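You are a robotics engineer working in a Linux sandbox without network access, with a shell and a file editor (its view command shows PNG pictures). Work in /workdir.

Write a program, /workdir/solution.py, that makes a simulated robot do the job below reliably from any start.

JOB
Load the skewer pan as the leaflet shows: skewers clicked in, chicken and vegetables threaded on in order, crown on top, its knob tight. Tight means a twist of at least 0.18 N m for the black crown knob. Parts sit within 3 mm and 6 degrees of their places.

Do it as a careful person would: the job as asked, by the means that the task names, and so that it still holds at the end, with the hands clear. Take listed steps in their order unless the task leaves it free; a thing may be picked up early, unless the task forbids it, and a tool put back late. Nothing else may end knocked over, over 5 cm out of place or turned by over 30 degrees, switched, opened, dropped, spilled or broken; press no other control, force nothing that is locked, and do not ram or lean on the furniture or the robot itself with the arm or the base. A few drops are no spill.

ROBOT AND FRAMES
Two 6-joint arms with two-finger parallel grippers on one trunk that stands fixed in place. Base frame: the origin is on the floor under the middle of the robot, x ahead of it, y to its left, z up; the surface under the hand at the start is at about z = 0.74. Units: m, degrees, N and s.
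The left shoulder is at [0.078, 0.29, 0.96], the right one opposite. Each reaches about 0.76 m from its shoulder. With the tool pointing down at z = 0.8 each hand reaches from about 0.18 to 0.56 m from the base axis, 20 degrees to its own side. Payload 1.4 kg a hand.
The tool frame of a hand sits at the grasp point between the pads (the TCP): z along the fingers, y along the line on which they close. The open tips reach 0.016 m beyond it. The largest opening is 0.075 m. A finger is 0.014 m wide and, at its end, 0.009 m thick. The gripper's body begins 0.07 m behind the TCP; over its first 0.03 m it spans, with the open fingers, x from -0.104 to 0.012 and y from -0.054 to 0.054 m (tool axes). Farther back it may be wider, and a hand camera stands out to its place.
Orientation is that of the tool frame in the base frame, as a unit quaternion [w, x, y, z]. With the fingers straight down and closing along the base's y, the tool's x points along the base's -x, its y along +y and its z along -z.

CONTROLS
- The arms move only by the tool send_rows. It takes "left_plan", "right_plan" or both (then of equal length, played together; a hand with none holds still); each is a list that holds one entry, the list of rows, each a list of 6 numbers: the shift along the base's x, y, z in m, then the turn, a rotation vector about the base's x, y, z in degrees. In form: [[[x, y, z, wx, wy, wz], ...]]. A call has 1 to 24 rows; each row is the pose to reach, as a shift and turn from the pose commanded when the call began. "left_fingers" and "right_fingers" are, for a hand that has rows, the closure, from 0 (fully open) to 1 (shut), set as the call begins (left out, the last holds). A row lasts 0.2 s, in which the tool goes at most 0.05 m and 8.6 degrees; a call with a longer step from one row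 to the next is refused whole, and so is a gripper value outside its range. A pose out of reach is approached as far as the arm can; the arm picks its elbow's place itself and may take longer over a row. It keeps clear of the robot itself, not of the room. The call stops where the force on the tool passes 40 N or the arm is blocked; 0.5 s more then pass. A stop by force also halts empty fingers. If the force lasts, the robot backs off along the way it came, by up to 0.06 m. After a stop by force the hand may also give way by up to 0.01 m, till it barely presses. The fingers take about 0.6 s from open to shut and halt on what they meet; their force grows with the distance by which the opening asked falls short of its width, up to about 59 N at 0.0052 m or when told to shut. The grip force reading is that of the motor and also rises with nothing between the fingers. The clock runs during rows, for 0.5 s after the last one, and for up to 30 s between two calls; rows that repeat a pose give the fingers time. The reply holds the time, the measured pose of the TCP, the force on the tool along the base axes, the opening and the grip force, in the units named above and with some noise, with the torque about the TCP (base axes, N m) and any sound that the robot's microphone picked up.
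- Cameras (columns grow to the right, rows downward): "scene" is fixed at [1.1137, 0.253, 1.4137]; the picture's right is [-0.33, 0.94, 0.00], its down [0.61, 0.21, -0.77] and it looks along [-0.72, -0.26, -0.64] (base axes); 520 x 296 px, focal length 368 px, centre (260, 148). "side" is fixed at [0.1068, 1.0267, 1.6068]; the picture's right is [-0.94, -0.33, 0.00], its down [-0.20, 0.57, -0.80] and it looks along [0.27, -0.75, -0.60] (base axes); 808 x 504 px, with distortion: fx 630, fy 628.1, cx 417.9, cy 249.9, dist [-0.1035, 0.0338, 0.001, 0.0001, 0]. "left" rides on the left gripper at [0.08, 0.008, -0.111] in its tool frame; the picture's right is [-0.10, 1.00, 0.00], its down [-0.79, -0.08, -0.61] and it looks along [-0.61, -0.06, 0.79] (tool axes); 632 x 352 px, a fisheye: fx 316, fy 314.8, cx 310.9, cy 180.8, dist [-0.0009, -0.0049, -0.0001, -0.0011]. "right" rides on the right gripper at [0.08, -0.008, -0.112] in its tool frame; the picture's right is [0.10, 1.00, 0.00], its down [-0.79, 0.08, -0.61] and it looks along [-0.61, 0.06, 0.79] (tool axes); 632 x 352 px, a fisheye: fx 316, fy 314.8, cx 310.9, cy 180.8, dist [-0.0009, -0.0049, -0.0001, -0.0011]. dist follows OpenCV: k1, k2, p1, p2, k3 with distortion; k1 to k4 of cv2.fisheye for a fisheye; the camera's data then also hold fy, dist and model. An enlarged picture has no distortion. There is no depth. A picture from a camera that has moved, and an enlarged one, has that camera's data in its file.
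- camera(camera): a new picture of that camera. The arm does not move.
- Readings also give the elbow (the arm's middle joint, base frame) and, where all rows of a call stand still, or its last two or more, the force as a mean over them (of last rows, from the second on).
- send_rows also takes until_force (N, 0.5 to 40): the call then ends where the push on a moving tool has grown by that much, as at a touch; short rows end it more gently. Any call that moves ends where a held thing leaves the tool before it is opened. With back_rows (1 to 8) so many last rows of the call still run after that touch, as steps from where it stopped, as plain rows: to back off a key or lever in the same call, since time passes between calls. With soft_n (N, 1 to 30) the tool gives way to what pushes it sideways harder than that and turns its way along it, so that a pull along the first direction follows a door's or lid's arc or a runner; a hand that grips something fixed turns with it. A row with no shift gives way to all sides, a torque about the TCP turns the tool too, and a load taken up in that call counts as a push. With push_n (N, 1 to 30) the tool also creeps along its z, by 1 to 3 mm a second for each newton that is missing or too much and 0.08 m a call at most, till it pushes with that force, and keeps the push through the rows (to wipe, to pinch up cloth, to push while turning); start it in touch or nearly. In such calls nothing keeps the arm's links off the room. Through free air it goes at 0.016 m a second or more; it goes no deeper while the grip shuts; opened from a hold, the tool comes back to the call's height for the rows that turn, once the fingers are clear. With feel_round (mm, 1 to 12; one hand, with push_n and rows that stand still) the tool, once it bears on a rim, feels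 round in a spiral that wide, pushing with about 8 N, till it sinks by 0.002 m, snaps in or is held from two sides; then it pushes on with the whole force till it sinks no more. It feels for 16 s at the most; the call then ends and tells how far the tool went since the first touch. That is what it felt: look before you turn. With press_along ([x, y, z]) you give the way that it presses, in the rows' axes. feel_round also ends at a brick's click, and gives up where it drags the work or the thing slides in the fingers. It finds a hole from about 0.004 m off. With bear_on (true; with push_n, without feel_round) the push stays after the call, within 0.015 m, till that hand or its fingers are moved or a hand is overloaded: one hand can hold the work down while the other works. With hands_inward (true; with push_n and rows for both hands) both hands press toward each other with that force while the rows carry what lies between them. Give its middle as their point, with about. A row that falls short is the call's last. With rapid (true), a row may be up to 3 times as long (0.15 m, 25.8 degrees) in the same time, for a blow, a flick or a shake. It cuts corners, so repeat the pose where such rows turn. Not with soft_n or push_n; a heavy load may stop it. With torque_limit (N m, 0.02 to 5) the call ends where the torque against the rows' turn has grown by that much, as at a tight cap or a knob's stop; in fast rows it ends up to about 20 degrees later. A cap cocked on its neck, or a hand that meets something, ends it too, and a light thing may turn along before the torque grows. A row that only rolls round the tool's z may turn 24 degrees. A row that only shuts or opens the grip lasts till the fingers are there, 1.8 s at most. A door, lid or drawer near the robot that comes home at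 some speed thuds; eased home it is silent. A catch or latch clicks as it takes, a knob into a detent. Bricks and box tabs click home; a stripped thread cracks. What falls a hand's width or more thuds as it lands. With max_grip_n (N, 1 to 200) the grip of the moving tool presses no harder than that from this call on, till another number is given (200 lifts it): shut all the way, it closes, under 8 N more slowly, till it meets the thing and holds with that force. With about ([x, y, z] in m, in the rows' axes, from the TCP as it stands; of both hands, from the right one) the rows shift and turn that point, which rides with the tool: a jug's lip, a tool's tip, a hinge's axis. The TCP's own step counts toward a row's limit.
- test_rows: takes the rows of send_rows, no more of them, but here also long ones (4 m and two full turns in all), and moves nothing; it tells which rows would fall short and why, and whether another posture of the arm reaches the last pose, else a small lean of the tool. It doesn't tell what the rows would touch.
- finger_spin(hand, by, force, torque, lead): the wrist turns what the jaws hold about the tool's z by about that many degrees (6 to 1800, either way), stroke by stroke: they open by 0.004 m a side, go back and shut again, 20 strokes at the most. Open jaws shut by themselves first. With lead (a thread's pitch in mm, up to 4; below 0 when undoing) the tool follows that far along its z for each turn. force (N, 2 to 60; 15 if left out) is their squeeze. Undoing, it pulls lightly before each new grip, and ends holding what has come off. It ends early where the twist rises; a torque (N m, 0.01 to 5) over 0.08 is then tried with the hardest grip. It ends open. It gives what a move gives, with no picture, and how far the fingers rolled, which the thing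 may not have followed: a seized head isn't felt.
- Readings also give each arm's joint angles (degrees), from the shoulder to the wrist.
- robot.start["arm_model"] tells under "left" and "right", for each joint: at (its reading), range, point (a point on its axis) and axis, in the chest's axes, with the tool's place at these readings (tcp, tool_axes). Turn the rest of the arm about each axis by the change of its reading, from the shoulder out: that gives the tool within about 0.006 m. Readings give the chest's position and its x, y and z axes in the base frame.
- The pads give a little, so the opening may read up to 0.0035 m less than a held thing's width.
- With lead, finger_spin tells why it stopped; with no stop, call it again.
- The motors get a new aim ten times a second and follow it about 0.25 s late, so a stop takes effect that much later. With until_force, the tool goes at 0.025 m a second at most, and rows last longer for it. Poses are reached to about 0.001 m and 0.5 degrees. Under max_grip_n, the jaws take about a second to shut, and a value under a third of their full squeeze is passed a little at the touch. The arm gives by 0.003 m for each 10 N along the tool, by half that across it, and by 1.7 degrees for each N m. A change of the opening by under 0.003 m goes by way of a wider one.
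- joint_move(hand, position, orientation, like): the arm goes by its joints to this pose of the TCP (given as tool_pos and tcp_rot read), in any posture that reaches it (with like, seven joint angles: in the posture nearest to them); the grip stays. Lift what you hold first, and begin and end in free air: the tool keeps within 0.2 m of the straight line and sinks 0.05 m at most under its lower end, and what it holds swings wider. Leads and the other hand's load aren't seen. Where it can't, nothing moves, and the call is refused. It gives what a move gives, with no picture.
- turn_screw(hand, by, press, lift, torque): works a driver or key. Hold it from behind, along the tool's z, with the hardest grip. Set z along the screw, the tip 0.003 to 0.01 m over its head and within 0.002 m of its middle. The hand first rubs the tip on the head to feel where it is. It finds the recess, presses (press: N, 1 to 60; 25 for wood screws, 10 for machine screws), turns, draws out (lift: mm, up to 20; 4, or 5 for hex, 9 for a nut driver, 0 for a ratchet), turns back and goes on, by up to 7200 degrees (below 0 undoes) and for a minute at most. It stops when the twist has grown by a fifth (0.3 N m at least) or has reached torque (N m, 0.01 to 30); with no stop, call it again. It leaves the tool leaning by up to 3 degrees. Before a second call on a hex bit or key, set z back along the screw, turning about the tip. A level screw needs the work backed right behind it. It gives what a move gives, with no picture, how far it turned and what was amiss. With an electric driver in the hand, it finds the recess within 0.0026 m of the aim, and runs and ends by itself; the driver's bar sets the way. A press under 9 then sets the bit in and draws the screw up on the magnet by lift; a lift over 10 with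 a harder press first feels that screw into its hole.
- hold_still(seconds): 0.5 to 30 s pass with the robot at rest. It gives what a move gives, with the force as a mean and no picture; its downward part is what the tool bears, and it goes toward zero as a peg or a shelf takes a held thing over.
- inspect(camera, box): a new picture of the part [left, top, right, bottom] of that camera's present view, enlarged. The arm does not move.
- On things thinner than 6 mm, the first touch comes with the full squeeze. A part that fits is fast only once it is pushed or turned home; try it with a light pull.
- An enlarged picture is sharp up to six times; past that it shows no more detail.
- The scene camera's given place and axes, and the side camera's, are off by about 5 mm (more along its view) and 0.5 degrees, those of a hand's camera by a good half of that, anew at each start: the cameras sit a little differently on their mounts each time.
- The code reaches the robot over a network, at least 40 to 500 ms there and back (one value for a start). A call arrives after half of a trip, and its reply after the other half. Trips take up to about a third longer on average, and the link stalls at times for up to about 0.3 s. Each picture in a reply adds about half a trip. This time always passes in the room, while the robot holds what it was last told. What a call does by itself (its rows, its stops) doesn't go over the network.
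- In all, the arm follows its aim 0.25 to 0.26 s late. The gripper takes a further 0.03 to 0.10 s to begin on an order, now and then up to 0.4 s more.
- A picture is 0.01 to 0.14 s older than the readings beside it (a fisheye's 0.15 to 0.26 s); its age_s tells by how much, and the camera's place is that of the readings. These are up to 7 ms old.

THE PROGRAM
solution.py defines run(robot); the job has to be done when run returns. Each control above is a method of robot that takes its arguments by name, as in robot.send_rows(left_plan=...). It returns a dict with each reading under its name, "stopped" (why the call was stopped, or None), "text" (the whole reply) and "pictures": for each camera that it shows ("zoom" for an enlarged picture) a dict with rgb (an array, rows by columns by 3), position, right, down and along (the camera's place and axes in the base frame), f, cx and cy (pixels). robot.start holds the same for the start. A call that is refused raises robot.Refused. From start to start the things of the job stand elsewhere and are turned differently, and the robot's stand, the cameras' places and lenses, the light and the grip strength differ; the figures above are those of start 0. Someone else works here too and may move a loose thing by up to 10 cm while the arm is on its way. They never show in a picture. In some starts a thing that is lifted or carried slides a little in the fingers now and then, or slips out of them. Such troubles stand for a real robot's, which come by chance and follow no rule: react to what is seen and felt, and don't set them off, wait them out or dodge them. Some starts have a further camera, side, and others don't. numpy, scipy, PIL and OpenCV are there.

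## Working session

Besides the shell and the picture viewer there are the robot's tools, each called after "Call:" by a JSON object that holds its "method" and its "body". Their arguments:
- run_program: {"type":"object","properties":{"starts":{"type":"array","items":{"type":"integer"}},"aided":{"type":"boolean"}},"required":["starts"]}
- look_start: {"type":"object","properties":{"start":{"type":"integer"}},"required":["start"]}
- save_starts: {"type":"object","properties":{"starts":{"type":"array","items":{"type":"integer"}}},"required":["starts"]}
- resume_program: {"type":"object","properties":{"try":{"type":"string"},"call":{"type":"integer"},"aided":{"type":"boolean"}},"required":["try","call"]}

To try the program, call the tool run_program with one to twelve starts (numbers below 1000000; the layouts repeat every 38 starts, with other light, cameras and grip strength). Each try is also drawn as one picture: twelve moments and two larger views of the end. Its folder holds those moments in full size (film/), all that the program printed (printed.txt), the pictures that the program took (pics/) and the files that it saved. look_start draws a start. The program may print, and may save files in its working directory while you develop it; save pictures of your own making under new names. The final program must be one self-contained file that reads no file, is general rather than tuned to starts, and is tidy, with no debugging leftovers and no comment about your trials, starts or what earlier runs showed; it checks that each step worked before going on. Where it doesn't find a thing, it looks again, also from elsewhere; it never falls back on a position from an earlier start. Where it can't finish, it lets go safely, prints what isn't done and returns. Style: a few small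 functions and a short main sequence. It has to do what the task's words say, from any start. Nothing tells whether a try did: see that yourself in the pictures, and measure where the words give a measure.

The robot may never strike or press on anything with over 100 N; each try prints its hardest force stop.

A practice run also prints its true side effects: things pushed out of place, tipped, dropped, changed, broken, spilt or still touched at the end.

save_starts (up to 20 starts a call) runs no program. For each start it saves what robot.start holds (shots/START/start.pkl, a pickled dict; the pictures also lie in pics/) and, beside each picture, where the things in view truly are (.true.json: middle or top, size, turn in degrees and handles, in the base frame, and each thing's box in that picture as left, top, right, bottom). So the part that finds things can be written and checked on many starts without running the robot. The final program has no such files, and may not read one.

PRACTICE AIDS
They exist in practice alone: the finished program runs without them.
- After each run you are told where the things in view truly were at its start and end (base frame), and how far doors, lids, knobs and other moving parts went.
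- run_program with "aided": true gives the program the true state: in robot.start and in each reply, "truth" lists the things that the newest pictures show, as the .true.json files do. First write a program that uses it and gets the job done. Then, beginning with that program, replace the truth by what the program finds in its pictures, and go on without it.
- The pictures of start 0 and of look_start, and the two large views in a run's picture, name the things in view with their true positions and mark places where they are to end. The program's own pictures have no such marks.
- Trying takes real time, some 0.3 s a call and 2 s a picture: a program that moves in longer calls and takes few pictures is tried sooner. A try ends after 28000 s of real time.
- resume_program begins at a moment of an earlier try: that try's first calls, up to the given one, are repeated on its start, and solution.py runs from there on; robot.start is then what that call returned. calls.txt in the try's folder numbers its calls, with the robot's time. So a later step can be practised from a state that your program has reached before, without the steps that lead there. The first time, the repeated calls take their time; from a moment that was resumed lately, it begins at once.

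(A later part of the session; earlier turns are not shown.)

```bash
cd /workdir; cat src/a_base.py src/b_view.py src/c_arm.py
```

```text
"""Loads the skewer pan: skewers, four layers of food, crown and knob."""
import re
from collections import Counter
from copy import copy
from functools import lru_cache
from itertools import islice, product, takewhile

import cv2
import numpy as np
from scipy.spatial import Delaunay
from scipy.spatial.transform import Rotation

UP = np.array([0.0, 0.0, 1.0])
FLAT = np.array([1.0, 1.0, 0.0])
TABLE = 0.74
# Front face, underside and top of the beam that carries the arms.
BEAM = (0.14, 0.8, 0.86)


class Trouble(Exception):
    """A step did not work."""


# ---------------------------------------------------------------- geometry

def turn(vector):
    """Rotation matrix of a rotation vector in radians."""
    return cv2.Rodrigues(np.asarray(vector, float))[0]


def turn_of(matrix):
    """Rotation vector in radians of a rotation matrix."""
    return Rotation.from_matrix(matrix).as_rotvec()


def spin(degrees):
    """Rotation about the vertical."""
    return turn(UP * np.radians(degrees))


def length(vector):
    return np.linalg.norm(vector, axis=-1)


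def unit(vector):
    return vector / (length(vector)[..., None] + 1e-12)


def bearing(vector):
    return np.degrees(np.arctan2(vector[1], vector[0]))


def towards(degrees):
    """Level unit vectors at these bearings."""
    angle = np.radians(degrees)
    return np.stack([np.cos(angle), np.sin(angle), 0 * angle], -1)


def at_height(point, height):
    return point * FLAT + height * UP


def attitude(heading, lean):
    """Tool axes with the fingers down, leaning towards the heading; the camera is behind them."""
    return spin(heading) @ turn([0, np.radians(180 - lean), 0])


def swung(axis, pos, rot, degrees):
    """A pose turned about the vertical through a point."""
    return axis + spin(degrees) @ (pos - axis), spin(degrees) @ rot


def lean_of(rot):
    return np.degrees(np.arcsin(-rot[2, 0]))


def way_out(rot):
    """The step of unit height by which a hand leaves its work: up, or backwards if it leans in under the beam."""
    return rot[:, 2] / rot[2, 2] if lean_of(rot) < 0 else UP


def slopes_of(function, x, step=1e-5):
    """A function's value and its numerical Jacobian, the parameters along the last axis."""
    value = function(x)
    return value, np.stack([(function(x + step * way) - value) / step for way in np.eye(len(x))], -1)


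# ---------------------------------------------------------------- pictures

def sample(image, pixels):
    """Interpolated image values; zero outside."""
    flat = pixels.reshape(-1, 2).astype(np.float32)
    padded = np.resize(flat, (-(-len(flat) // 1024), 1024, 2))
    values = cv2.remap(image, padded, None, cv2.INTER_LINEAR)
    return values.reshape(-1, *image.shape[2:])[:len(flat)].reshape(*pixels.shape[:-1], *image.shape[2:])


class View:
    """A hand camera's picture. Its axes are the columns right, down and along."""

    def __init__(self, picture, pos, axes):
        self.rgb, self.pos, self.axes = np.asarray(picture["rgb"]), pos, axes
        self.f = np.array([picture["f"], picture.get("fy", picture["f"])])
        self.centre = np.array([picture["cx"], picture["cy"]]) - 0.5
        self.fisheye = [*picture["dist"][::-1], 1] if picture.get("model") == "fisheye" else None
        self.clear = np.pad(np.ones(np.array(self.rgb.shape[:2]) - 6, np.float32), 3)
        self.gradients = {}

    def project(self, local):
        if self.fisheye is None:
            return local[..., :2] / np.maximum(local[..., 2:], 1e-3) * self.f + self.centre
        angle = np.arctan2(length(local[..., :2]), local[..., 2])[..., None]
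        return unit(local[..., :2]) * angle * np.polyval(self.fisheye, angle ** 2) * self.f + self.centre

    def pixels(self, points):
        return self.project((points - self.pos) @ self.axes)

    def point(self, pixels, height):
        """Where the pixels' rays meet a level plane."""
        flat = (np.asarray(pixels, float) - self.centre) / self.f
        off = length(flat)[..., None] + 1e-9
        depth = 1 + 0 * off if self.fisheye is None else off / np.tan(off / np.polyval(self.fisheye, off ** 2))
        rays = unit(np.concatenate([flat, depth], -1)) @ self.axes.T
        return self.pos + rays * (height - self.pos[2]) / np.minimum(rays[..., 2:], -1e-3)

    def shows(self, point):
        return sample(self.clear, self.pixels(point[None]))[0] > 0.5

    def hide(self, corners):
        """Leave out the part of the picture that a convex body covers."""
        share = np.linspace(0, 1, 6)[:, None, None, None]
        pixels = self.pixels(corners * share + corners[:, None] * (1 - share)).reshape(-1, 2)
        cv2.fillConvexPoly(self.clear, cv2.convexHull(np.clip(pixels, -9999, 9999).astype(np.int32)), 0)

    def outline(self, edges):
        """Pixels and normals of edge samples, each a point and a tangent."""
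        pixels = self.pixels(edges[..., 0, :])
        way = self.pixels(edges[..., 0, :] + 1e-4 * edges[..., 1, :]) - pixels
        return pixels, unit(way[..., ::-1] * [1, -1])

    def contrast(self, pixels, normals, blur):
        """Between 0 and 1: how clearly the colour changes across each normal and not along the edge."""
        if blur not in self.gradients:
            soft = cv2.GaussianBlur(np.sqrt(self.rgb.astype(np.float32) * 128), (0, 0), blur)
            self.gradients[blur] = [cv2.Sobel(soft, -1, dx, 1 - dx) * np.float32(0.2 * np.hypot(blur, 1))
                                    for dx in (1, 0)]
        gx, gy = (sample(image, pixels) for image in self.gradients[blur])
        nx, ny = normals[..., :1].astype(np.float32), normals[..., 1:].astype(np.float32)
        across = np.maximum(length(gx * nx + gy * ny) - length(gy * nx - gx * ny), 0)
        return across / (across + 10) * sample(self.clear, pixels)

    def nearest_edges(self, pixels, normals, reach):
        """For each sample the distance along its normal to the best edge within reach, and a weight."""
        offsets = np.linspace(-reach, reach, 25)
        found = self.contrast(pixels[:, None] + offsets[:, None] * normals[:, None], normals[:, None],
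                              max(0.8, round(reach / 5)))
        middle = found[:, 1:-1]
        peaks = np.where((middle >= found[:, :-2]) & (middle > found[:, 2:]), middle, 0)
        rows, best = np.arange(len(pixels)), np.argmax(peaks * np.exp(-(offsets[1:-1] / reach) ** 2), 1)
        a, b, c = (found[rows, best + k] for k in range(3))
        offset = offsets[best + 1] + reach / 24 * np.clip((a - c) / np.minimum(a - 2 * b + c, -1e-6), -1, 1)
        return offset, np.clip(peaks[rows, best] / 0.3 - 0.3, 0, 1) * (sample(self.clear, pixels) > 0.5)


def fit(view, shape, place, mean, cov, detail=0.00025):
    """Kalman update of parameters by the edges of a shape.

    place(x) gives the shape's position and axes in the view's frame, shape(eye) its edge samples as seen from
    there, which are good to about detail. Returns the parameters, their covariance and the share of the visible outline that lies on edges.
    """
    def outline(x):
        pos, rot = place(x)
        edges = shape((view.pos - pos) @ rot)
        pixels, normals = view.outline(edges @ rot.T + [pos, 0 * pos])
        return pixels, normals, slopes_of(lambda y: view.pixels(edges[:, 0] @ place(y)[1].T + place(y)[0]), x)[1]

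    x, prior = mean, np.linalg.inv(cov)
    pixels, normals, slopes = outline(x)
    grain = max(0.6, detail * view.f[0] / length(place(x)[0] - view.pos))
    seen = sample(view.clear, pixels) > 0.5
    if seen.sum() < 12:
        return mean, cov, 0.0
    shift = slopes[seen].mean(0)
    spread = shift @ cov @ shift.T + np.eye(2)
    far = min(3 * np.sqrt(spread.max()), 60 * grain)
    grid = np.mgrid[-far:far:2.5 * grain, -far:far:2.5 * grain].reshape(2, -1).T
    odds = np.sum(grid @ np.linalg.inv(spread) * grid, 1)
    score = view.contrast(pixels + grid[odds < 12, None], normals, round(2.5 * grain)).mean(1)
    x = x + cov @ shift.T @ np.linalg.solve(spread, grid[odds < 12][np.argmax(score * (1 - 0.015 * odds[odds < 12]))])
    for reach in np.array([12, 9, 6, 4, 3, 3]) * grain:
        pixels, normals, slopes = outline(x)
        offset, weight = view.nearest_edges(pixels, normals, reach)
        slopes, step = np.einsum("nk,nkp->np", normals, slopes), 0 * x
        for _ in range(5):
            trust = weight / (1 + (4 * (offset - slopes @ step) / reach) ** 2) / (2 * grain) ** 2
            known = prior + slopes.T * trust @ slopes
            step = np.linalg.solve(known, slopes.T @ (trust * offset) + prior @ (mean - x))
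        x = x + step
    hits = np.sum(weight * (np.abs(offset - slopes @ step) < 1.3 * grain))
    return x, np.linalg.inv(known), hits / max(sample(view.clear, pixels).sum(), 25)


def ring(centre, radius, count, first=0.0, last=360.0):
    """Edge samples of a level arc."""
    out = towards(first + (last - first) * (np.arange(count) + 0.5) / count)
    return np.stack([centre + radius * out, np.cross(UP, out)], 1)


def line(first, last, count):
    first, last = np.array(first, float), np.array(last, float)
    share = (np.arange(count)[:, None] + 0.5) / count
    return np.stack([first + share * (last - first), 0 * share + unit(last - first)], 1)


def flanks(eye, axis, profile, count):
    """Edge samples of both sides of an upright rod or cone; profile is two pairs of radius and height."""
    side = unit(np.cross(UP, axis - eye))
    return np.vstack([line(*[axis + way * r * side + z * UP for r, z in profile], count) for way in (-1, 1)])


# ---------------------------------------------------------------- arms

JOINTS = [0, 1, 3, 4, 5, 6]
FRICTION = np.array([0.38, 1.35, 1.05, 1.2, 1.0, 0.8])
BACKLASH = np.array([0.18, 0.08, 0.05, 0.12, 0.17, 0.2])
STIFFNESS = np.radians([80, 80, 80, 10, 10, 10])
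SLACK = np.array([0.5, 0, 0, 0, 1, 1])
OPENING, PADS = 0.075, 0.008


def finger(side, gap):
    """Corners of a finger in the tool frame, with a small margin."""
    corners = np.array([[0.005, -0.001, 0.021], [-0.005, -0.001, 0.021], [0.005, 0.006, 0.021],
                        [0.012, -0.001, -0.07], [0.012, 0.03, -0.055], [-0.06, -0.001, -0.06],
                        [-0.06, 0.02, -0.06], [0.012, 0.03, -0.07]])
    return (corners + [0, gap / 2, 0]) * [1, side, 1]


def eased(path):
    """The path without its first point, with a long last step drawn out."""
    shares = [0.6, 0.9] if np.abs(path[-1] - path[-2]).max() > 2.5 else []
    return path[1:-1] + [path[-2] + share * (path[-1] - path[-2]) for share in shares] + path[-1:]


class Arm:
    """One arm, with what has been learnt about how its true pose differs from its readings.

    state: joint offsets (6), shift of the base (3), shift and turn of the camera on its mount (6), and the
    pan's x, y and turn, which is the landmark for all of these.
    """

    def __init__(self, robot, side):
        self.robot, self.side, self.heard, self.held = robot, side, [], None
        model, chest = robot.start["arm_model"][side], np.array(robot.start["chest position"])
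        self.axes, self.points = unit(np.array(model["axis"])[JOINTS]), np.array(model["point"])[JOINTS] + chest
        self.zero, self.limits = np.array(model["at"])[JOINTS], np.array(model["range"])[JOINTS].T
        self.zero_tool = np.array(model["tcp"]) + chest, Rotation.from_matrix(np.array(model["tool_axes"]).T).as_matrix()
        self.limits[0, 2] = 28
        self.base = self.points[0] * FLAT
        self.note(robot.start)
        self.aim, self.way, self.skew, self.opening = self.q.copy(), np.zeros(6), np.zeros(6), OPENING
        self.friction, self.doubt, self.lag, self.calibrated = FRICTION.copy(), np.ones(6), np.zeros(6), False
        self.lens = picture = robot.start["pictures"][side]
        pos, rot, _ = self.forward(self.q)
        axes = Rotation.from_matrix(np.column_stack([picture[key] for key in ("right", "down", "along")]))
        self.mount = (np.array(picture["position"]) - pos) @ rot, rot.T @ axes.as_matrix()
        self.state = np.zeros(18)
        self.middle = self.solve(self.base * [1, 0.7, 0] + [0.32, 0, 0.92], attitude(0, 0))
        slopes = np.eye(18)
        slopes[6:9, :6] = -self.forward(self.middle)[2][:3] * np.pi / 180
        spread = [0.7, 1.2, 1.8, 2.5, 1.8, 2.5] + [0.004] * 3 + [0.002] * 3 + [0.006] * 3 + [0] * 3
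        self.cov = slopes * np.square(spread) @ slopes.T
        self.first_cov = self.cov.copy()

    def note(self, reply):
        self.reply = reply
        self.heard += re.findall("snap|pop", " ".join(re.findall("^heard.*", reply.get("text", ""), re.MULTILINE)))
        self.q = np.array(reply[self.side + "_joint angles"])[JOINTS]
        self.gap = reply[self.side + "_finger_gap"]

    def expect_pan(self, pos, rot, doubt):
        self.state[15:], self.cov[15:], self.cov[:, 15:] = [*pos[:2], bearing(rot[:, 0])], 0, 0
        self.cov[15:, 15:] = np.diag([doubt, doubt, 1 + 100 * doubt]) ** 2

    def forward(self, q):
        """Tool position, tool axes and Jacobian at joint angles q, as the readings have them."""
        rot, shift, axes, points = np.eye(3), np.zeros(3), [], []
        for axis, point, angle in zip(self.axes, self.points, np.radians(q - self.zero)):
            axes.append(rot @ axis)
            points.append(rot @ point + shift)
            step = turn(axis * angle)
            shift, rot = shift + rot @ (point - step @ point), rot @ step
        pos = rot @ self.zero_tool[0] + shift
        return pos, rot @ self.zero_tool[1], np.hstack([np.cross(axes, pos - points), axes]).T

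    def links(self):
        """Best guess of the true joint angles."""
        return self.q - BACKLASH * self.way + self.state[:6] + self.skew

    def pose(self, q=None):
        pos, rot, _ = self.forward(self.links() if q is None else q)
        return pos + self.state[6:9], rot

    def camera(self, state, q):
        pos, rot, _ = self.forward(q + state[:6])
        return pos + state[6:9] + rot @ (self.mount[0] + state[9:12]), rot @ turn(state[12:15]) @ self.mount[1]

    def solve(self, pos, rot, q=None, margin=6.0):
        """True joint angles for a pose, or None if it is out of reach."""
        q, limits = self.links() if q is None else q, self.limits + self.state[:6] + [[margin], [-margin]]
        for _ in range(16):
            at, axes, jacobian = self.forward(q)
            error = np.r_[pos - self.state[6:9] - at, turn_of(rot @ axes.T)]
            if np.abs(error).max() < 5e-5:
                return q
            step = np.degrees(np.linalg.solve(jacobian.T @ jacobian + 1e-6 * np.eye(6), jacobian.T @ error))
            q, last = np.clip(q + step * min(1, 25 / np.abs(step).max()), *limits), q
            if np.abs(q - last).max() < 0.02 * min(25, np.abs(step).max()):
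                break
        return None

    def send(self, aims, **options):
        """Play joint aims as rows, split up as the limits of a row and a call require."""
        rows, aims = [self.aim], list(aims)
        while aims:
            (p0, r0, _), (p1, r1, _) = self.forward(rows[-1]), self.forward(aims[0])
            if length(p1 - p0) > 0.049 or np.degrees(length(turn_of(r1 @ r0.T))) > 8.4:
                aims.insert(0, (rows[-1] + aims[0]) / 2)
            else:
                rows.append(aims.pop(0))
        for first in range(1, len(rows), 24):
            pos, rot, _ = self.forward(self.aim)
            poses = [self.forward(q) for q in rows[first:first + 24]]
            options[self.side + "_plan"] = [[[*(p - pos), *np.degrees(turn_of(r @ rot.T))] for p, r, _ in poses]]
            options[self.side + "_fingers"] = float(np.clip(1 - self.opening / OPENING, 0, 1))
            self.note(self.robot.send_rows(**options))
            self.aim = rows[first:first + 24][-1]
            if self.reply["stopped"]:
                self.resume()
                raise Trouble("the %s arm was stopped: %s" % (self.side, self.reply["stopped"]))
            if "out of reach" in self.reply["text"]:
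                trace_arm(self, "REACH %s" % np.array(rows[first:first + 24])[:, 2])
                self.doubt = np.full(6, 30.0)

    def resume(self):
        """Take up control again after a move that the robot has steered or ended by itself."""
        self.aim, self.doubt = self.q.copy(), np.full(6, 30.0)

    def lead(self, q):
        """How far each motor's aim must be ahead of its reading to keep it moving; more under a load."""
        load = 1 + np.array([0, 2.2, 0, 0, 0, 0]) * (length((self.forward(q)[0] - self.base) * FLAT) - 0.45)
        return self.friction * load * self.way

    def follow(self, path, push=0.0, free=True, **options):
        """Pass through true joint angles, pushing down with a force; a free move teaches the friction."""
        aims, at, aim, run = [], self.links(), self.aim, np.zeros(6)
        self.lag = self.lag * (not free)
        for q in path:
            moves = ((q - at) * self.way > 0.02) | (np.abs(q - at) > 0.12)
            way = np.where(moves, np.sign(q - at), self.way)
            run = run * (way == self.way) + np.abs(q - at) * moves
            self.way, at = way, np.where(moves, q, at)
            wanted = at - self.state[:6] - self.skew + BACKLASH * way + self.lead(q) + self.lag
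            aim = np.where(moves | (not free), wanted, aim)
            aims.append(aim - push * self.forward(q)[2][2] / STIFFNESS)
        before = self.q
        self.send(aims + aims[-1:], **options)
        if free:
            moved = (run > 0.5) & (np.abs(self.q - before) > 0.3) | (self.doubt > 5) & (run > 3)
            miss = (self.aim - self.q - self.lead(self.q)) * moved
            gain = self.doubt / (self.doubt + 2)
            self.aim = self.aim - gain * miss
            self.friction += 0.12 * np.clip(miss * (1 - gain), -0.4, 0.4) * self.way
            self.doubt = self.doubt * (1 - gain * moved) + 0.06

    def swing(self, *stations):
        """Go through joint angles by the joints, slowing down at the end."""
        path = [self.links()]
        for q in stations:
            count = int(np.abs(q - path[-1]).max() / 6.5) + 1
            path += list(np.linspace(path[-1], q, count + 1)[1:])
        self.skew = np.zeros(6)
        self.follow(eased(path))

    def straight(self, pos, rot, step=0.035, start=None):
        """Joint angles along a straight line."""
        q = self.links() if start is None else start
        p0, r0, _ = self.forward(q)
        p0, swing, path = p0 + self.state[6:9], turn_of(rot @ r0.T), []
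        count = int(max(length(pos - p0) / step, np.degrees(length(swing)) / 6.5)) + 1
        for share in np.arange(1, count + 1) / count:
            q = self.solve(p0 + (pos - p0) * share, turn(swing * share) @ r0, q, margin=0.0)
            if q is None:
                raise Trouble("the %s arm does not reach %s" % (self.side, np.round(pos, 2)))
            path.append(q)
        return path

    def go(self, pos, rot, step=0.035, **options):
        self.follow(eased([self.links()] + self.straight(pos, rot, step)), **options)

    def lower(self, pos, rot):
        """Come down on a pose, each time in the same way, and learn by how much the joints then fall short."""
        *path, top = self.straight(pos + way_out(rot) * 0.02, rot)
        path += [top - SLACK, top] + self.straight(pos, rot, 0.0042, top)
        self.follow(path, free=False)
        self.lag = np.clip(self.lag + 0.6 * (path[-1] - self.links()), -1, 1)

    def grip(self, opening, **options):
        self.opening = opening
        self.send([self.aim], **options)

    def view(self, picture):
        view = View(picture, *self.camera(self.state, self.links() - self.state[:6]))
        pos, rot = self.pose()
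        body = np.array([[x, y, z] for x in (-0.06, 0.014) for y in (-0.055, 0.055) for z in (-0.064, -0.1)])
        for corners in finger(1, self.gap), finger(-1, self.gap), body:
            view.hide(corners @ rot.T + pos)
        for height in BEAM[1:]:
            if view.pos[2] > height:
                view.clear *= view.point(np.indices(view.clear.shape[::-1]).T, height)[..., 0] > BEAM[0] + 0.005
        return view

    def look(self, point=None, radius=0.03):
        """A new picture; given a point, an enlarged one of what lies within radius of it."""
        if point is None:
            return self.view(self.robot.camera(camera=self.side)["pictures"][self.side])
        whole = self.view(self.lens)
        size = np.array(whole.rgb.shape[1::-1])
        half = np.clip(radius * whole.f[0] / length(point - whole.pos), 50, size[1] / 2)
        middle = np.clip(whole.pixels(point), half, size - half)
        box = [int(value) for value in (*(middle - half), *(middle + half))]
        return self.view(self.robot.inspect(camera=self.side, box=box)["pictures"]["zoom"])
```

```bash
cd /workdir; cat src/d_shapes.py src/e_find.py src/f_search.py
```

```text
# ---------------------------------------------------------------- shapes of the parts

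ORIGIN = np.zeros(3)
RIM, SOCKET_TOP, SHOULDER, STUD_TOP = 0.020, 0.0295, 0.135, 0.163
SOCKETS = 0.062 * towards(np.array([-30.0, 90.0, 210.0]))
PAN_DISCS = [(0, 0.1), (0.11, 0.019), (0.13, 0.019), (0.15, 0.019)]
SPIGOT, COLLAR, SKEWER, CONE = 0.019, 0.003, 0.128, 0.012
BLOCK_TOP, PIECE, HUB, KNOB = 0.029, 0.022, 0.018, 0.024
THREAD = 0.006
BOARD = np.array([0.115, 0.15, 0.01])
BLOCK_HOLES = np.array([[0, -0.045, 0], [0, 0, 0], [0, 0.045, 0]])
# Radius of the cut face, largest radius, and height of the rounding between them.
FOOD = {"squash": (0.0183, 0.0243, 0.007), "courgette": (0.0205, 0.022, 0.0013),
        "chicken": (0.0168, 0.0194, 0.005), "carrot": (0.0155, 0.017, 0.0013)}
# The leaflet's layers from the bottom up, for the sockets in their order.
LAYERS = [("courgette", "squash", "chicken"), ("chicken", "carrot", "courgette"),
          ("carrot", "courgette", "squash"), ("squash", "chicken", "carrot")]


def shifted(edges, by):
    return edges + [by, ORIGIN]


def in_sight(edges, eye, columns):
    """The edge samples that none of the upright cylinders (centre of the top, radius, height) covers."""
    for top, radius, height in columns:
        rays = eye - edges[:, 0]
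        share = np.sum((top - edges[:, 0]) * rays * FLAT, 1) / length(rays * FLAT) ** 2
        low, high = ((top[2] - depth - edges[:, 0, 2]) / np.maximum(rays[:, 2], 1e-6) for depth in (height, 0))
        nearest = edges[:, 0] + np.clip(share, np.maximum(low, 0), high)[:, None] * rays
        edges = edges[(high < 1e-6) | (length((nearest - top) * FLAT) > radius)]
    return edges


def shaft_shape(eye, low=COLLAR):
    return np.vstack([flanks(eye, ORIGIN, [(0.003, low + 0.008), (0.003, SKEWER - CONE)], int((0.125 - low) / 0.007)),
                      flanks(eye, ORIGIN, [(0.003, SKEWER - CONE), (0.0005, SKEWER)], 4)])


def skewer_shape(eye):
    """A skewer, from the underside of its collar."""
    collar = in_sight(ring(UP * COLLAR, 0.011, 30), eye, [(UP * SKEWER, 0.0035, SKEWER)])
    return np.vstack([collar, shaft_shape(eye)])


def rim_shape(eye):
    return ring(UP * RIM, 0.1, 60)


def handle_shape(eye):
    """The pan's handle, which lies along x."""
    corners = np.array([[0.104, 0.013, 0.022], [0.164, 0.013, 0.022], [0.164, -0.013, 0.022], [0.104, -0.013, 0.022]])
    return np.vstack([line(*corners[k:k + 2], 12 - 6 * (k % 2)) for k in range(3)])


def pan_shape(eye, stacks, crowned):
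    """The pan with its handle along x; stacks tells for each socket how many pieces it holds, -1 if no skewer."""
    parts, columns = [rim_shape(eye), flanks(eye, ORIGIN, [(0.006, 0.03), (0.006, SHOULDER)], 12)], [(UP * SHOULDER, 0.005, SHOULDER)]
    if crowned:
        parts.append(shifted(crown_shape(eye - UP * SHOULDER), UP * SHOULDER))
        columns += [(UP * (SHOULDER + HUB), 0.012, HUB), (UP * (SHOULDER + HUB + KNOB), 0.008, KNOB)]
    else:
        parts += [ring(UP * SHOULDER, 0.006, 10), ring(UP * STUD_TOP, 0.002, 6),
                  flanks(eye, ORIGIN, [(0.003, SHOULDER + 0.005), (0.003, STUD_TOP - 0.003)], 5)]
    for socket, count in zip(SOCKETS + UP * SOCKET_TOP, stacks):
        if count < 0:
            parts += [ring(socket, 0.01, 24), ring(socket, 0.0045, 8)]
        elif count == 0:
            parts.append(shifted(skewer_shape(eye - socket), socket))
        else:
            parts.append(shifted(shaft_shape(eye - socket, COLLAR + PIECE * count), socket))
            columns.append((socket + UP * (COLLAR + PIECE * count), 0.025, PIECE * count))
    return in_sight(np.vstack(parts), eye, columns)


def rectangle(corner, count):
    corners = np.array([[1, 1, 1], [-1, 1, 1], [-1, -1, 1], [1, -1, 1]]) * corner
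    return np.vstack([line(corners[k - 1], corners[k], int(count * corner[1 - k % 2])) for k in range(4)])


def block_shape(eye):
    return rectangle([0.025, 0.065, BLOCK_TOP], 320)


def board_shape(eye):
    return rectangle(BOARD, 140)


def crown_shape(eye):
    """The crown with its eyelets where the pan has its sockets."""
    parts = [ring(UP * HUB, 0.0125, 24), ring(UP * HUB, 0.0036, 8)]
    for eyelet in SOCKETS:
        out, level = unit(eyelet), UP * 0.004
        parts += [ring(eyelet + level, 0.009, 12, bearing(out) - 130, bearing(out) + 130), ring(eyelet + level, 0.004, 8)]
        parts += [line(0.016 * out + side, 0.052 * out + side, 6) for side in level + [[1], [-1]] * np.cross(UP, out) * 0.006]
    return in_sight(np.vstack(parts), eye, [(UP * HUB, 0.0125, HUB)])


def knob_shape(eye):
    """The knob's silhouette, with one of its six lobes along x."""
    angles = np.arange(-3.0, 360, 6)
    outline = towards(angles) * (0.01595 + 0.00075 * np.cos(np.radians(6 * angles)))[:, None]
    edges = np.vstack([line(first, last, 1) for first, last in zip(outline, outline[1:])])
    edges[:, 0, 2] = KNOB - 0.0106 * (edges[:, 0] @ (eye * FLAT) > 0.0003)
    neck = in_sight(ring(ORIGIN, 0.0082, 8, bearing(eye) - 60, bearing(eye) + 60), eye, [(UP * KNOB, 0.017, 0.0106)])
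    return np.vstack([edges, neck])


def face_shape(eye, kind):
    """The exact edges of a piece of food on the side towards the eye: its hole, and its cut face if that is round."""
    side, middle = np.sign(eye[2] - PIECE / 2), UP * PIECE / 2
    face = middle + side * middle
    bore = ring(face - side * UP * 0.0018, 0.0037, 12, bearing(eye) + 70, bearing(eye) + 290)
    return np.vstack([ring(face, 0.0055, 16), bore] + [ring(face, FOOD[kind][0], 30)] * (kind != "chicken"))


def edge_on(eye):
    """Whether the faces of a piece of food are seen at too flat an angle to be of use."""
    return abs(eye[2] - PIECE / 2) < PIECE / 2 + 0.12 * length(eye)


def food_shape(eye, kind):
    face, belly, rounding = FOOD[kind]
    profile = np.array([[face, PIECE], [belly, PIECE - rounding], [belly, rounding], [face, 0]])
    out, sight = towards(np.arange(0, 360, 12.0)), unit(eye - UP * PIECE / 2)
    normals = unit(out * abs(sight[2]) - np.sign(sight[2]) * np.outer(out @ sight, UP))
    radius, height = profile[np.argmax(np.c_[length(normals * FLAT), normals[:, 2]] @ profile.T, 1)].T
    outline = np.stack([out * radius[:, None] + np.outer(height, UP), unit(np.cross(normals, sight))], 1)
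    if edge_on(eye):
        return np.vstack([outline, flanks(eye, ORIGIN, profile[1:3], 7)])
    top = UP * PIECE * (sight[2] > 0)
    return np.vstack([outline, flanks(eye, ORIGIN, profile[1:3], 3), ring(top, 0.0042, 8),
                      ring(top, face, 12, bearing(eye) - 90, bearing(eye) + 90)])


class Part:
    """A loose part: its kind, the middle of its underside and its axes."""

    def __init__(self, kind, pos, rot=np.eye(3)):
        self.kind, self.pos, self.rot, self.support = kind, pos, rot, 0.0

    def shape(self, eye):
        if self.kind in FOOD:
            return food_shape(eye, self.kind)
        return {"skewer": skewer_shape, "block": block_shape, "board": board_shape, "crown": crown_shape,
                "knob": knob_shape}[self.kind](eye)

    def size(self):
        """Radius and height of what the fingers take hold of."""
        if self.kind in FOOD:
            return FOOD[self.kind][1], PIECE
        return {"skewer": (0.003, SKEWER), "crown": (0.0125, HUB), "knob": (0.016, KNOB)}[self.kind]

    def middle(self):
        return self.pos + self.rot[:, 2] * self.size()[1] / 2

    def tilt(self, rot=np.eye(3)):
        """How far it is from upright, also if turned by rot; food is the same either way up."""
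        up = rot[2] @ self.rot[:, 2]
        return np.degrees(np.arccos(min(abs(up) if self.kind in FOOD else up, 1)))

    def extent(self, rot=np.eye(3)):
        """How far it reaches above and below its middle, also if turned by rot."""
        (radius, height), tilt = self.size(), np.radians(self.tilt(rot))
        return radius * np.sin(tilt) + height / 2 * abs(np.cos(tilt))

    def columns(self):
        """Upright cylinders (centre of the top, radius) that enclose it."""
        if self.kind == "board":
            return []
        if self.kind == "block":
            return [(self.pos + self.rot @ [x, y, BLOCK_TOP], 0.018) for x in (-0.013, 0.013) for y in np.linspace(-0.053, 0.053, 5)]
        columns = [(self.middle() + UP * self.extent(), max(self.size()[0], 0.006))]
        return columns + [(self.pos + UP * 0.004, 0.071)] * (self.kind == "crown")


# ---------------------------------------------------------------- measuring

def sight_pan(job, arm, view, doubt=0.0005):
    """Correct the arm's calibration and the pan's place by a view; tells whether the pan was seen where expected."""
    q = arm.links() - arm.state[:6] - arm.skew

    def place(x):
        pos, axes = arm.camera(x[:18], q + x[18:])
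        rot = view.axes @ axes.T
        return view.pos + rot @ (np.r_[x[15:17], TABLE] - pos), rot @ spin(x[17])

    cov = np.diag(np.square([0] * 15 + [doubt, doubt, 400 * doubt] + [0.1] * 6))
    cov[:18, :18] += arm.cov
    x, cov, support = fit(view, job.pan_shape, place, np.r_[arm.state, np.zeros(6)], cov)
    trace("pan", view, job.pan_shape, *place(x), support)
    if support > 0.33:
        arm.state, arm.skew, arm.cov = x[:18], x[18:], cov[:18, :18]
        view.pos, view.axes = arm.camera(arm.state, q + x[18:])
    return support > 0.33


def locate(view, shape, pos, rot, spread, detail=0.00025):
    """Position, axes and support of a shape near a guess; spread gives the doubt in m and in degrees."""
    def place(x):
        return pos + x[:3], turn(np.radians(x[3:])) @ rot

    x, _, support = fit(view, shape, place, np.zeros(6), np.diag(np.square(spread)), detail)
    return (*place(x), support)


def measure(view, part, shift, tilt):
    """Bring a part's pose up to date, given how far it may be off in m and in degrees; tells whether it was seen."""
    spread = [shift, shift, min(shift, 0.005), tilt, tilt, 0.01]
    if part.kind in FOOD:
        tilts = [np.eye(3)] + [turn(0.4 * towards(angle)) for angle in range(0, 360, 60) if tilt > 10]
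        fits = [locate(view, part.shape, part.pos, rot @ part.rot, spread, 0.0008) for rot in tilts]
        pos, rot, support = max(fits, key=lambda found: found[2] - 0.05 * (found is not fits[0]))
        trace(part.kind, view, part.shape, pos, rot, support)
        if not edge_on((view.pos - pos) @ rot):
            close = locate(view, lambda eye: face_shape(eye, part.kind), pos, rot, [0.0012] * 3 + [3, 3, 0.01])
            trace("face", view, lambda eye: face_shape(eye, part.kind), *close)
            pos, rot, support = *(close[:2] if close[2] > 0.4 else (pos, rot)), (support + close[2]) / 2
    else:
        spread[5] = 0.01 if part.kind == "skewer" else 3 + tilt
        pos, rot, support = locate(view, part.shape, part.pos, part.rot, spread)
        trace(part.kind, view, part.shape, pos, rot, support)
    if support > 0.35:
        part.pos, part.rot, part.support = pos, rot, support
    return support > 0.35


def measure_held(arm, view):
    """Measure how the part sits in the fingers, in which it may have slid or turned, and leave it out of the view."""
    (pos, rot), held = arm.pose(), arm.held
    part, pads = Part(held.kind, pos + rot @ held.pos, rot @ held.rot), pos + PADS * rot[:, 2]
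    if not measure(view, part, 0.0015, 2) or part.support < 0.75 * held.support:
        axes = [rot[:, 1]] + [part.rot[:, 2]] * (held.kind in ("crown", "knob"))
        angles = np.arange(-84, 85, 12) if held.kind in FOOD else np.arange(-24, 25, 8)
        turns = [turn(axis * angle) for axis in axes for angle in np.radians(angles)]
        guesses = [Part(held.kind, pads + change @ (part.pos - pads), change @ part.rot) for change in turns]
        part = max([part] + [guess for guess in guesses if measure(view, guess, 0.004, 4)], key=lambda guess: guess.support)
    if part.support < 0.45:
        raise Trouble("the %s is not seen in the fingers" % held.kind)
    held.pos, held.rot = (part.pos - pos) @ rot, rot.T @ part.rot
    held.support = max(held.support, part.support)
    hide_held(arm, view)


def hide_held(arm, view):
    (pos, rot), held = arm.pose(), arm.held
    radius, height = held.size()
    bodies = [(radius, [UP * -SPIGOT * (held.kind == "skewer"), UP * height])]
    bodies += [(0.011, [ORIGIN, UP * COLLAR])] * (held.kind == "skewer")
    bodies += [(0.009, [ORIGIN, eyelet + UP * 0.004]) for eyelet in SOCKETS if held.kind == "crown"]
    for radius, ends in bodies:
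        corners = np.vstack([ring(end, radius + 0.001, 12)[:, 0] for end in ends])
        view.hide((corners @ held.rot.T + held.pos) @ rot.T + pos)


def viewpoint(arm, point, rot, height, above=14):
    """The pose at that height from which the camera sees the point that many degrees above its picture's middle."""
    lens, sight = rot @ arm.mount[0], rot @ turn([0, np.radians(above - 37.6), 0]) @ UP
    return at_height(point - lens + sight * (height + lens[2] - point[2]) / min(sight[2], -0.3), height), rot


# ---------------------------------------------------------------- searching

CELL = 0.002
# Height of the outline to search for, the turn after which it repeats, and the radius of a close look.
HARDWARE = {"board": (BOARD[2], 180, None), "block": (BLOCK_TOP, 180, 0.08), "crown": (0.004, 120, 0.08),
            "knob": (KNOB, 60, 0.03)}
# Mean and spread of the log ratios red to green and green to blue, on the cut face and at the skin.
TINTS = {"courgette": ([0.03, 0.29, -0.04, 0.34], [0.04, 0.07, 0.05, 0.08]),
         "squash": ([0.1, 0.5, 0.21, 1.0], [0.05, 0.08, 0.06, 0.25]),
         "chicken": ([0.3, 0.11, 0.22, 0.07], [0.08, 0.045, 0.1, 0.08]),
         "carrot": ([0.56, 0.55, 0.28, 0.15], [0.11, 0.16, 0.15, 0.15])}


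def blurred(image, width):
    return cv2.blur(image.astype(np.float32), (int(width / CELL) | 1,) * 2)


class Chart:
    """A view redrawn as a map of a level plane, as far as the camera looks down steeply on it."""

    def __init__(self, view, height, reach=0.36):
        steps = np.arange(-reach, reach, CELL)
        self.points = at_height(view.pos, TABLE + height) + np.stack(np.meshgrid(steps, steps, 0), -1)[:, :, 0]
        pixels = view.pixels(self.points)
        self.clear = sample(view.clear, pixels) * (length((self.points - view.pos) * FLAT) < reach)
        self.rgb, self.height = sample(view.rgb, pixels).astype(np.float32), height
        self.grey = np.median(self.rgb[self.clear > 0.5], 0) + 1
        even = (self.rgb / self.grey).astype(np.float32)
        self.light = even.max(-1)
        self.colour = np.ptp(even, axis=-1) / (self.light + 0.3) * self.clear
        soft = cv2.GaussianBlur(np.sqrt(self.rgb * 128), (0, 0), 0.8)
        self.slopes = [cv2.Sobel(soft, -1, dx, 1 - dx) * 0.25 for dx in (1, 0)]
        self.rough = length(np.dstack(self.slopes))

    def peaks(self, score, least, count):
        """The cells of the highest local maxima."""
        rows, columns = np.nonzero((score >= cv2.dilate(score, np.ones((15, 15)))) & (score > least))
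        return sorted(zip(rows, columns), key=lambda cell: -score[cell])[:count]

    def matches(self, shape, period, weight, least):
        """The likeliest poses of a shape that repeats after period degrees, where the weight allows it."""
        edges, (gx, gy), size, maps = shape(UP + 0.001), self.slopes, len(self.clear), []
        edges = edges[np.abs(edges[:, 0, 2] - self.height) < 0.005]
        for nx, ny, _ in towards(np.arange(90.0, 270, 15)).astype(np.float32):
            across = np.maximum(length(gx * nx + gy * ny) - 1.5 * length(gy * nx - gx * ny), 0)
            maps.append(np.pad(cv2.dilate(across / (across + 8) * self.clear, np.ones((2, 2))), 100))
        best, angles = 0 * self.clear, 0 * self.clear
        for angle in np.arange(0, period, 0.25 / length(edges[:, 0] * FLAT).max()):
            spots, ways = (edges @ spin(angle).T).transpose(1, 2, 0)
            cells = zip(np.rint(bearing(ways) / 15).astype(int) % 12, *np.rint(spots[:2] / CELL).astype(int) + 100)
            score = sum(maps[way][y:y + size, x:x + size] for way, x, y in cells) / len(edges) * np.clip(weight, 0, 1)
            best, angles = np.maximum(best, score), np.where(score > best, angle, angles)
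        trace_peaks(self, shape, best)
        return [(at_height(self.points[cell], TABLE), spin(angles[cell])) for cell in self.peaks(best, least, 2)]

    def holes(self):
        """Where there are even, coloured discs with a dark middle."""
        def around(image, radius):
            return [np.roll(image, tuple(shift), (0, 1))
                    for shift in np.rint(towards(np.arange(0, 360, 30.0))[:, :2] * radius / CELL).astype(int)]

        rim = np.sort(around(cv2.blur(self.light * self.clear, (2, 2)), 0.01), 0)[1]
        depth = (rim - cv2.GaussianBlur(self.light, (0, 0), 0.7)) / (rim + 0.3) * self.clear
        colour = np.mean(around(self.colour, 0.01) + around(self.colour, 0.016), 0)
        return [self.points[cell] for cell in self.peaks(depth * np.minimum(colour / 0.07, 1), 0.24, 14)]


def kind_of(view, top, grey):
    """Which food has its hole at this point, by its colours; None if it is like none."""
    colours = [sample(view.rgb, view.pixels(ring(top - UP * depth, radius, 24)[:, 0]))
               for radius, depth in ((0.0105, 0), (0.02, 0.004))]
    tint = np.median(-np.diff(np.log((np.array(colours) + 1.0) / grey ** 0.8)), 1).ravel()
    odds = {kind: length((tint - mean) / spread) for kind, (mean, spread) in TINTS.items()}
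    trace_tint(tint, odds)
    return min(odds, key=odds.get) if min(odds.values()) < 4.5 else None


def spot_pan(job, view, *guesses):
    """The pan's position and, but for a third of a turn, its axes, if it is anywhere in the view."""
    def shape(eye):
        tops = [(socket + UP * (SOCKET_TOP + COLLAR + PIECE * (count - 1)), LAYERS[count - 1][index])
                for index, (socket, count) in enumerate(zip(SOCKETS, job.stacks)) if count > 0]
        return np.vstack([job.pan_shape(eye)] + [shifted(food_shape(eye - seat, kind), seat) for seat, kind in tops])

    chart, fits = Chart(view, RIM), [(None, None, 0.4)]
    matches = chart.matches(rim_shape, 1, 1.5 * blurred((chart.light < 0.8) * chart.clear, 0.12), 0.22)
    for guess in [pos for pos, _ in matches] + list(guesses):
        pos, rot, support = locate(view, rim_shape, guess, np.eye(3), [0.012, 0.012, 0.008, 2, 2, 0.01])
        if support > 0.25:
            fits += [locate(view, shape, pos, rot @ spin(angle), [0.003] * 3 + [1.5, 1.5, 4])
                     for angle in job.right.state[17] + np.arange(-60, 60, 10)]
    pos, rot, support = max(fits, key=lambda found: found[2])
    if pos is not None: trace("spot", view, shape, pos, rot, support)
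    return None if pos is None else (pos, rot)


def spot_food(job, arm, view):
    chart = Chart(view, PIECE + 0.005)
    for top in chart.holes():
        if all(length((part.pos - top) * FLAT) > 0.03 for part in job.loose(*FOOD)):
            close = arm.look(top, 0.04)
            part = Part(kind_of(close, top, chart.grey), top - UP * PIECE)
            if part.kind and measure(close, part, 0.003, 15) and part.support > 0.55 and part.tilt() < 40:
                job.parts.append(part)


def likeness(job, chart, kind):
    """For each cell, whether the colours and the things already known allow it to be the middle of such a part."""
    if kind == "board":
        return 1.5 * blurred((chart.light > 1.15) * chart.clear, 0.1)
    weight = 8 * blurred(chart.colour, 0.04) - 0.4 if kind == "block" else 1.6 - 10 * blurred(chart.colour, 0.03)
    if kind == "knob":
        weight = np.min([weight, 2.2 - 1.5 * blurred(chart.light, 0.02), 1.8 - blurred(chart.rough, 0.014) / 6], 0)
    return weight * (room_at(chart.points, job.columns(*job.loose(kind))) > 0.008)


def spot_hardware(job, arm, view, kind):
    """Look for a part of which there is one, and keep the most convincing sighting."""
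    (height, period, radius), best = HARDWARE[kind], max([0.42] + [part.support for part in job.loose(kind)])
    chart = Chart(view, height)
    for pos, rot in chart.matches(Part(kind, ORIGIN).shape, period, likeness(job, chart, kind), 0.35) if best < 0.7 else []:
        close = arm.look(pos + UP * height, radius) if radius else view
        for along in (0, -0.02, 0.02) if kind == "block" else (0,):
            part = Part(kind, pos + rot[:, 1] * along, rot)
            measure(close, part, 0.005 if kind == "block" else 0.003, 1)
            part.support *= sample(close.clear, close.pixels(part.shape(UP + 0.001)[:, 0] @ part.rot.T + part.pos)).mean()
            if part.support > best:
                job.parts, best = [other for other in job.parts if other.kind != kind] + [part], part.support


def skewer_at(arm, hole):
    """The skewer that stands in a hole, if one is seen there."""
    part = Part("skewer", hole)
    return part if measure(arm.look(hole + UP * 0.05, 0.08), part, 0.002, 1) and part.support > 0.5 else None


def spot_skewers(job, arm, view):
    for block in job.loose("block") if job.missing()["skewer"] else []:
        for hole in block.pos + BLOCK_HOLES @ block.rot.T + UP * BLOCK_TOP:
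            unknown = all(length((other.pos - hole) * FLAT) > 0.025 for other in job.loose("skewer"))
            if unknown and view.shows(hole) and (part := skewer_at(arm, hole)):
                job.parts.append(part)
```

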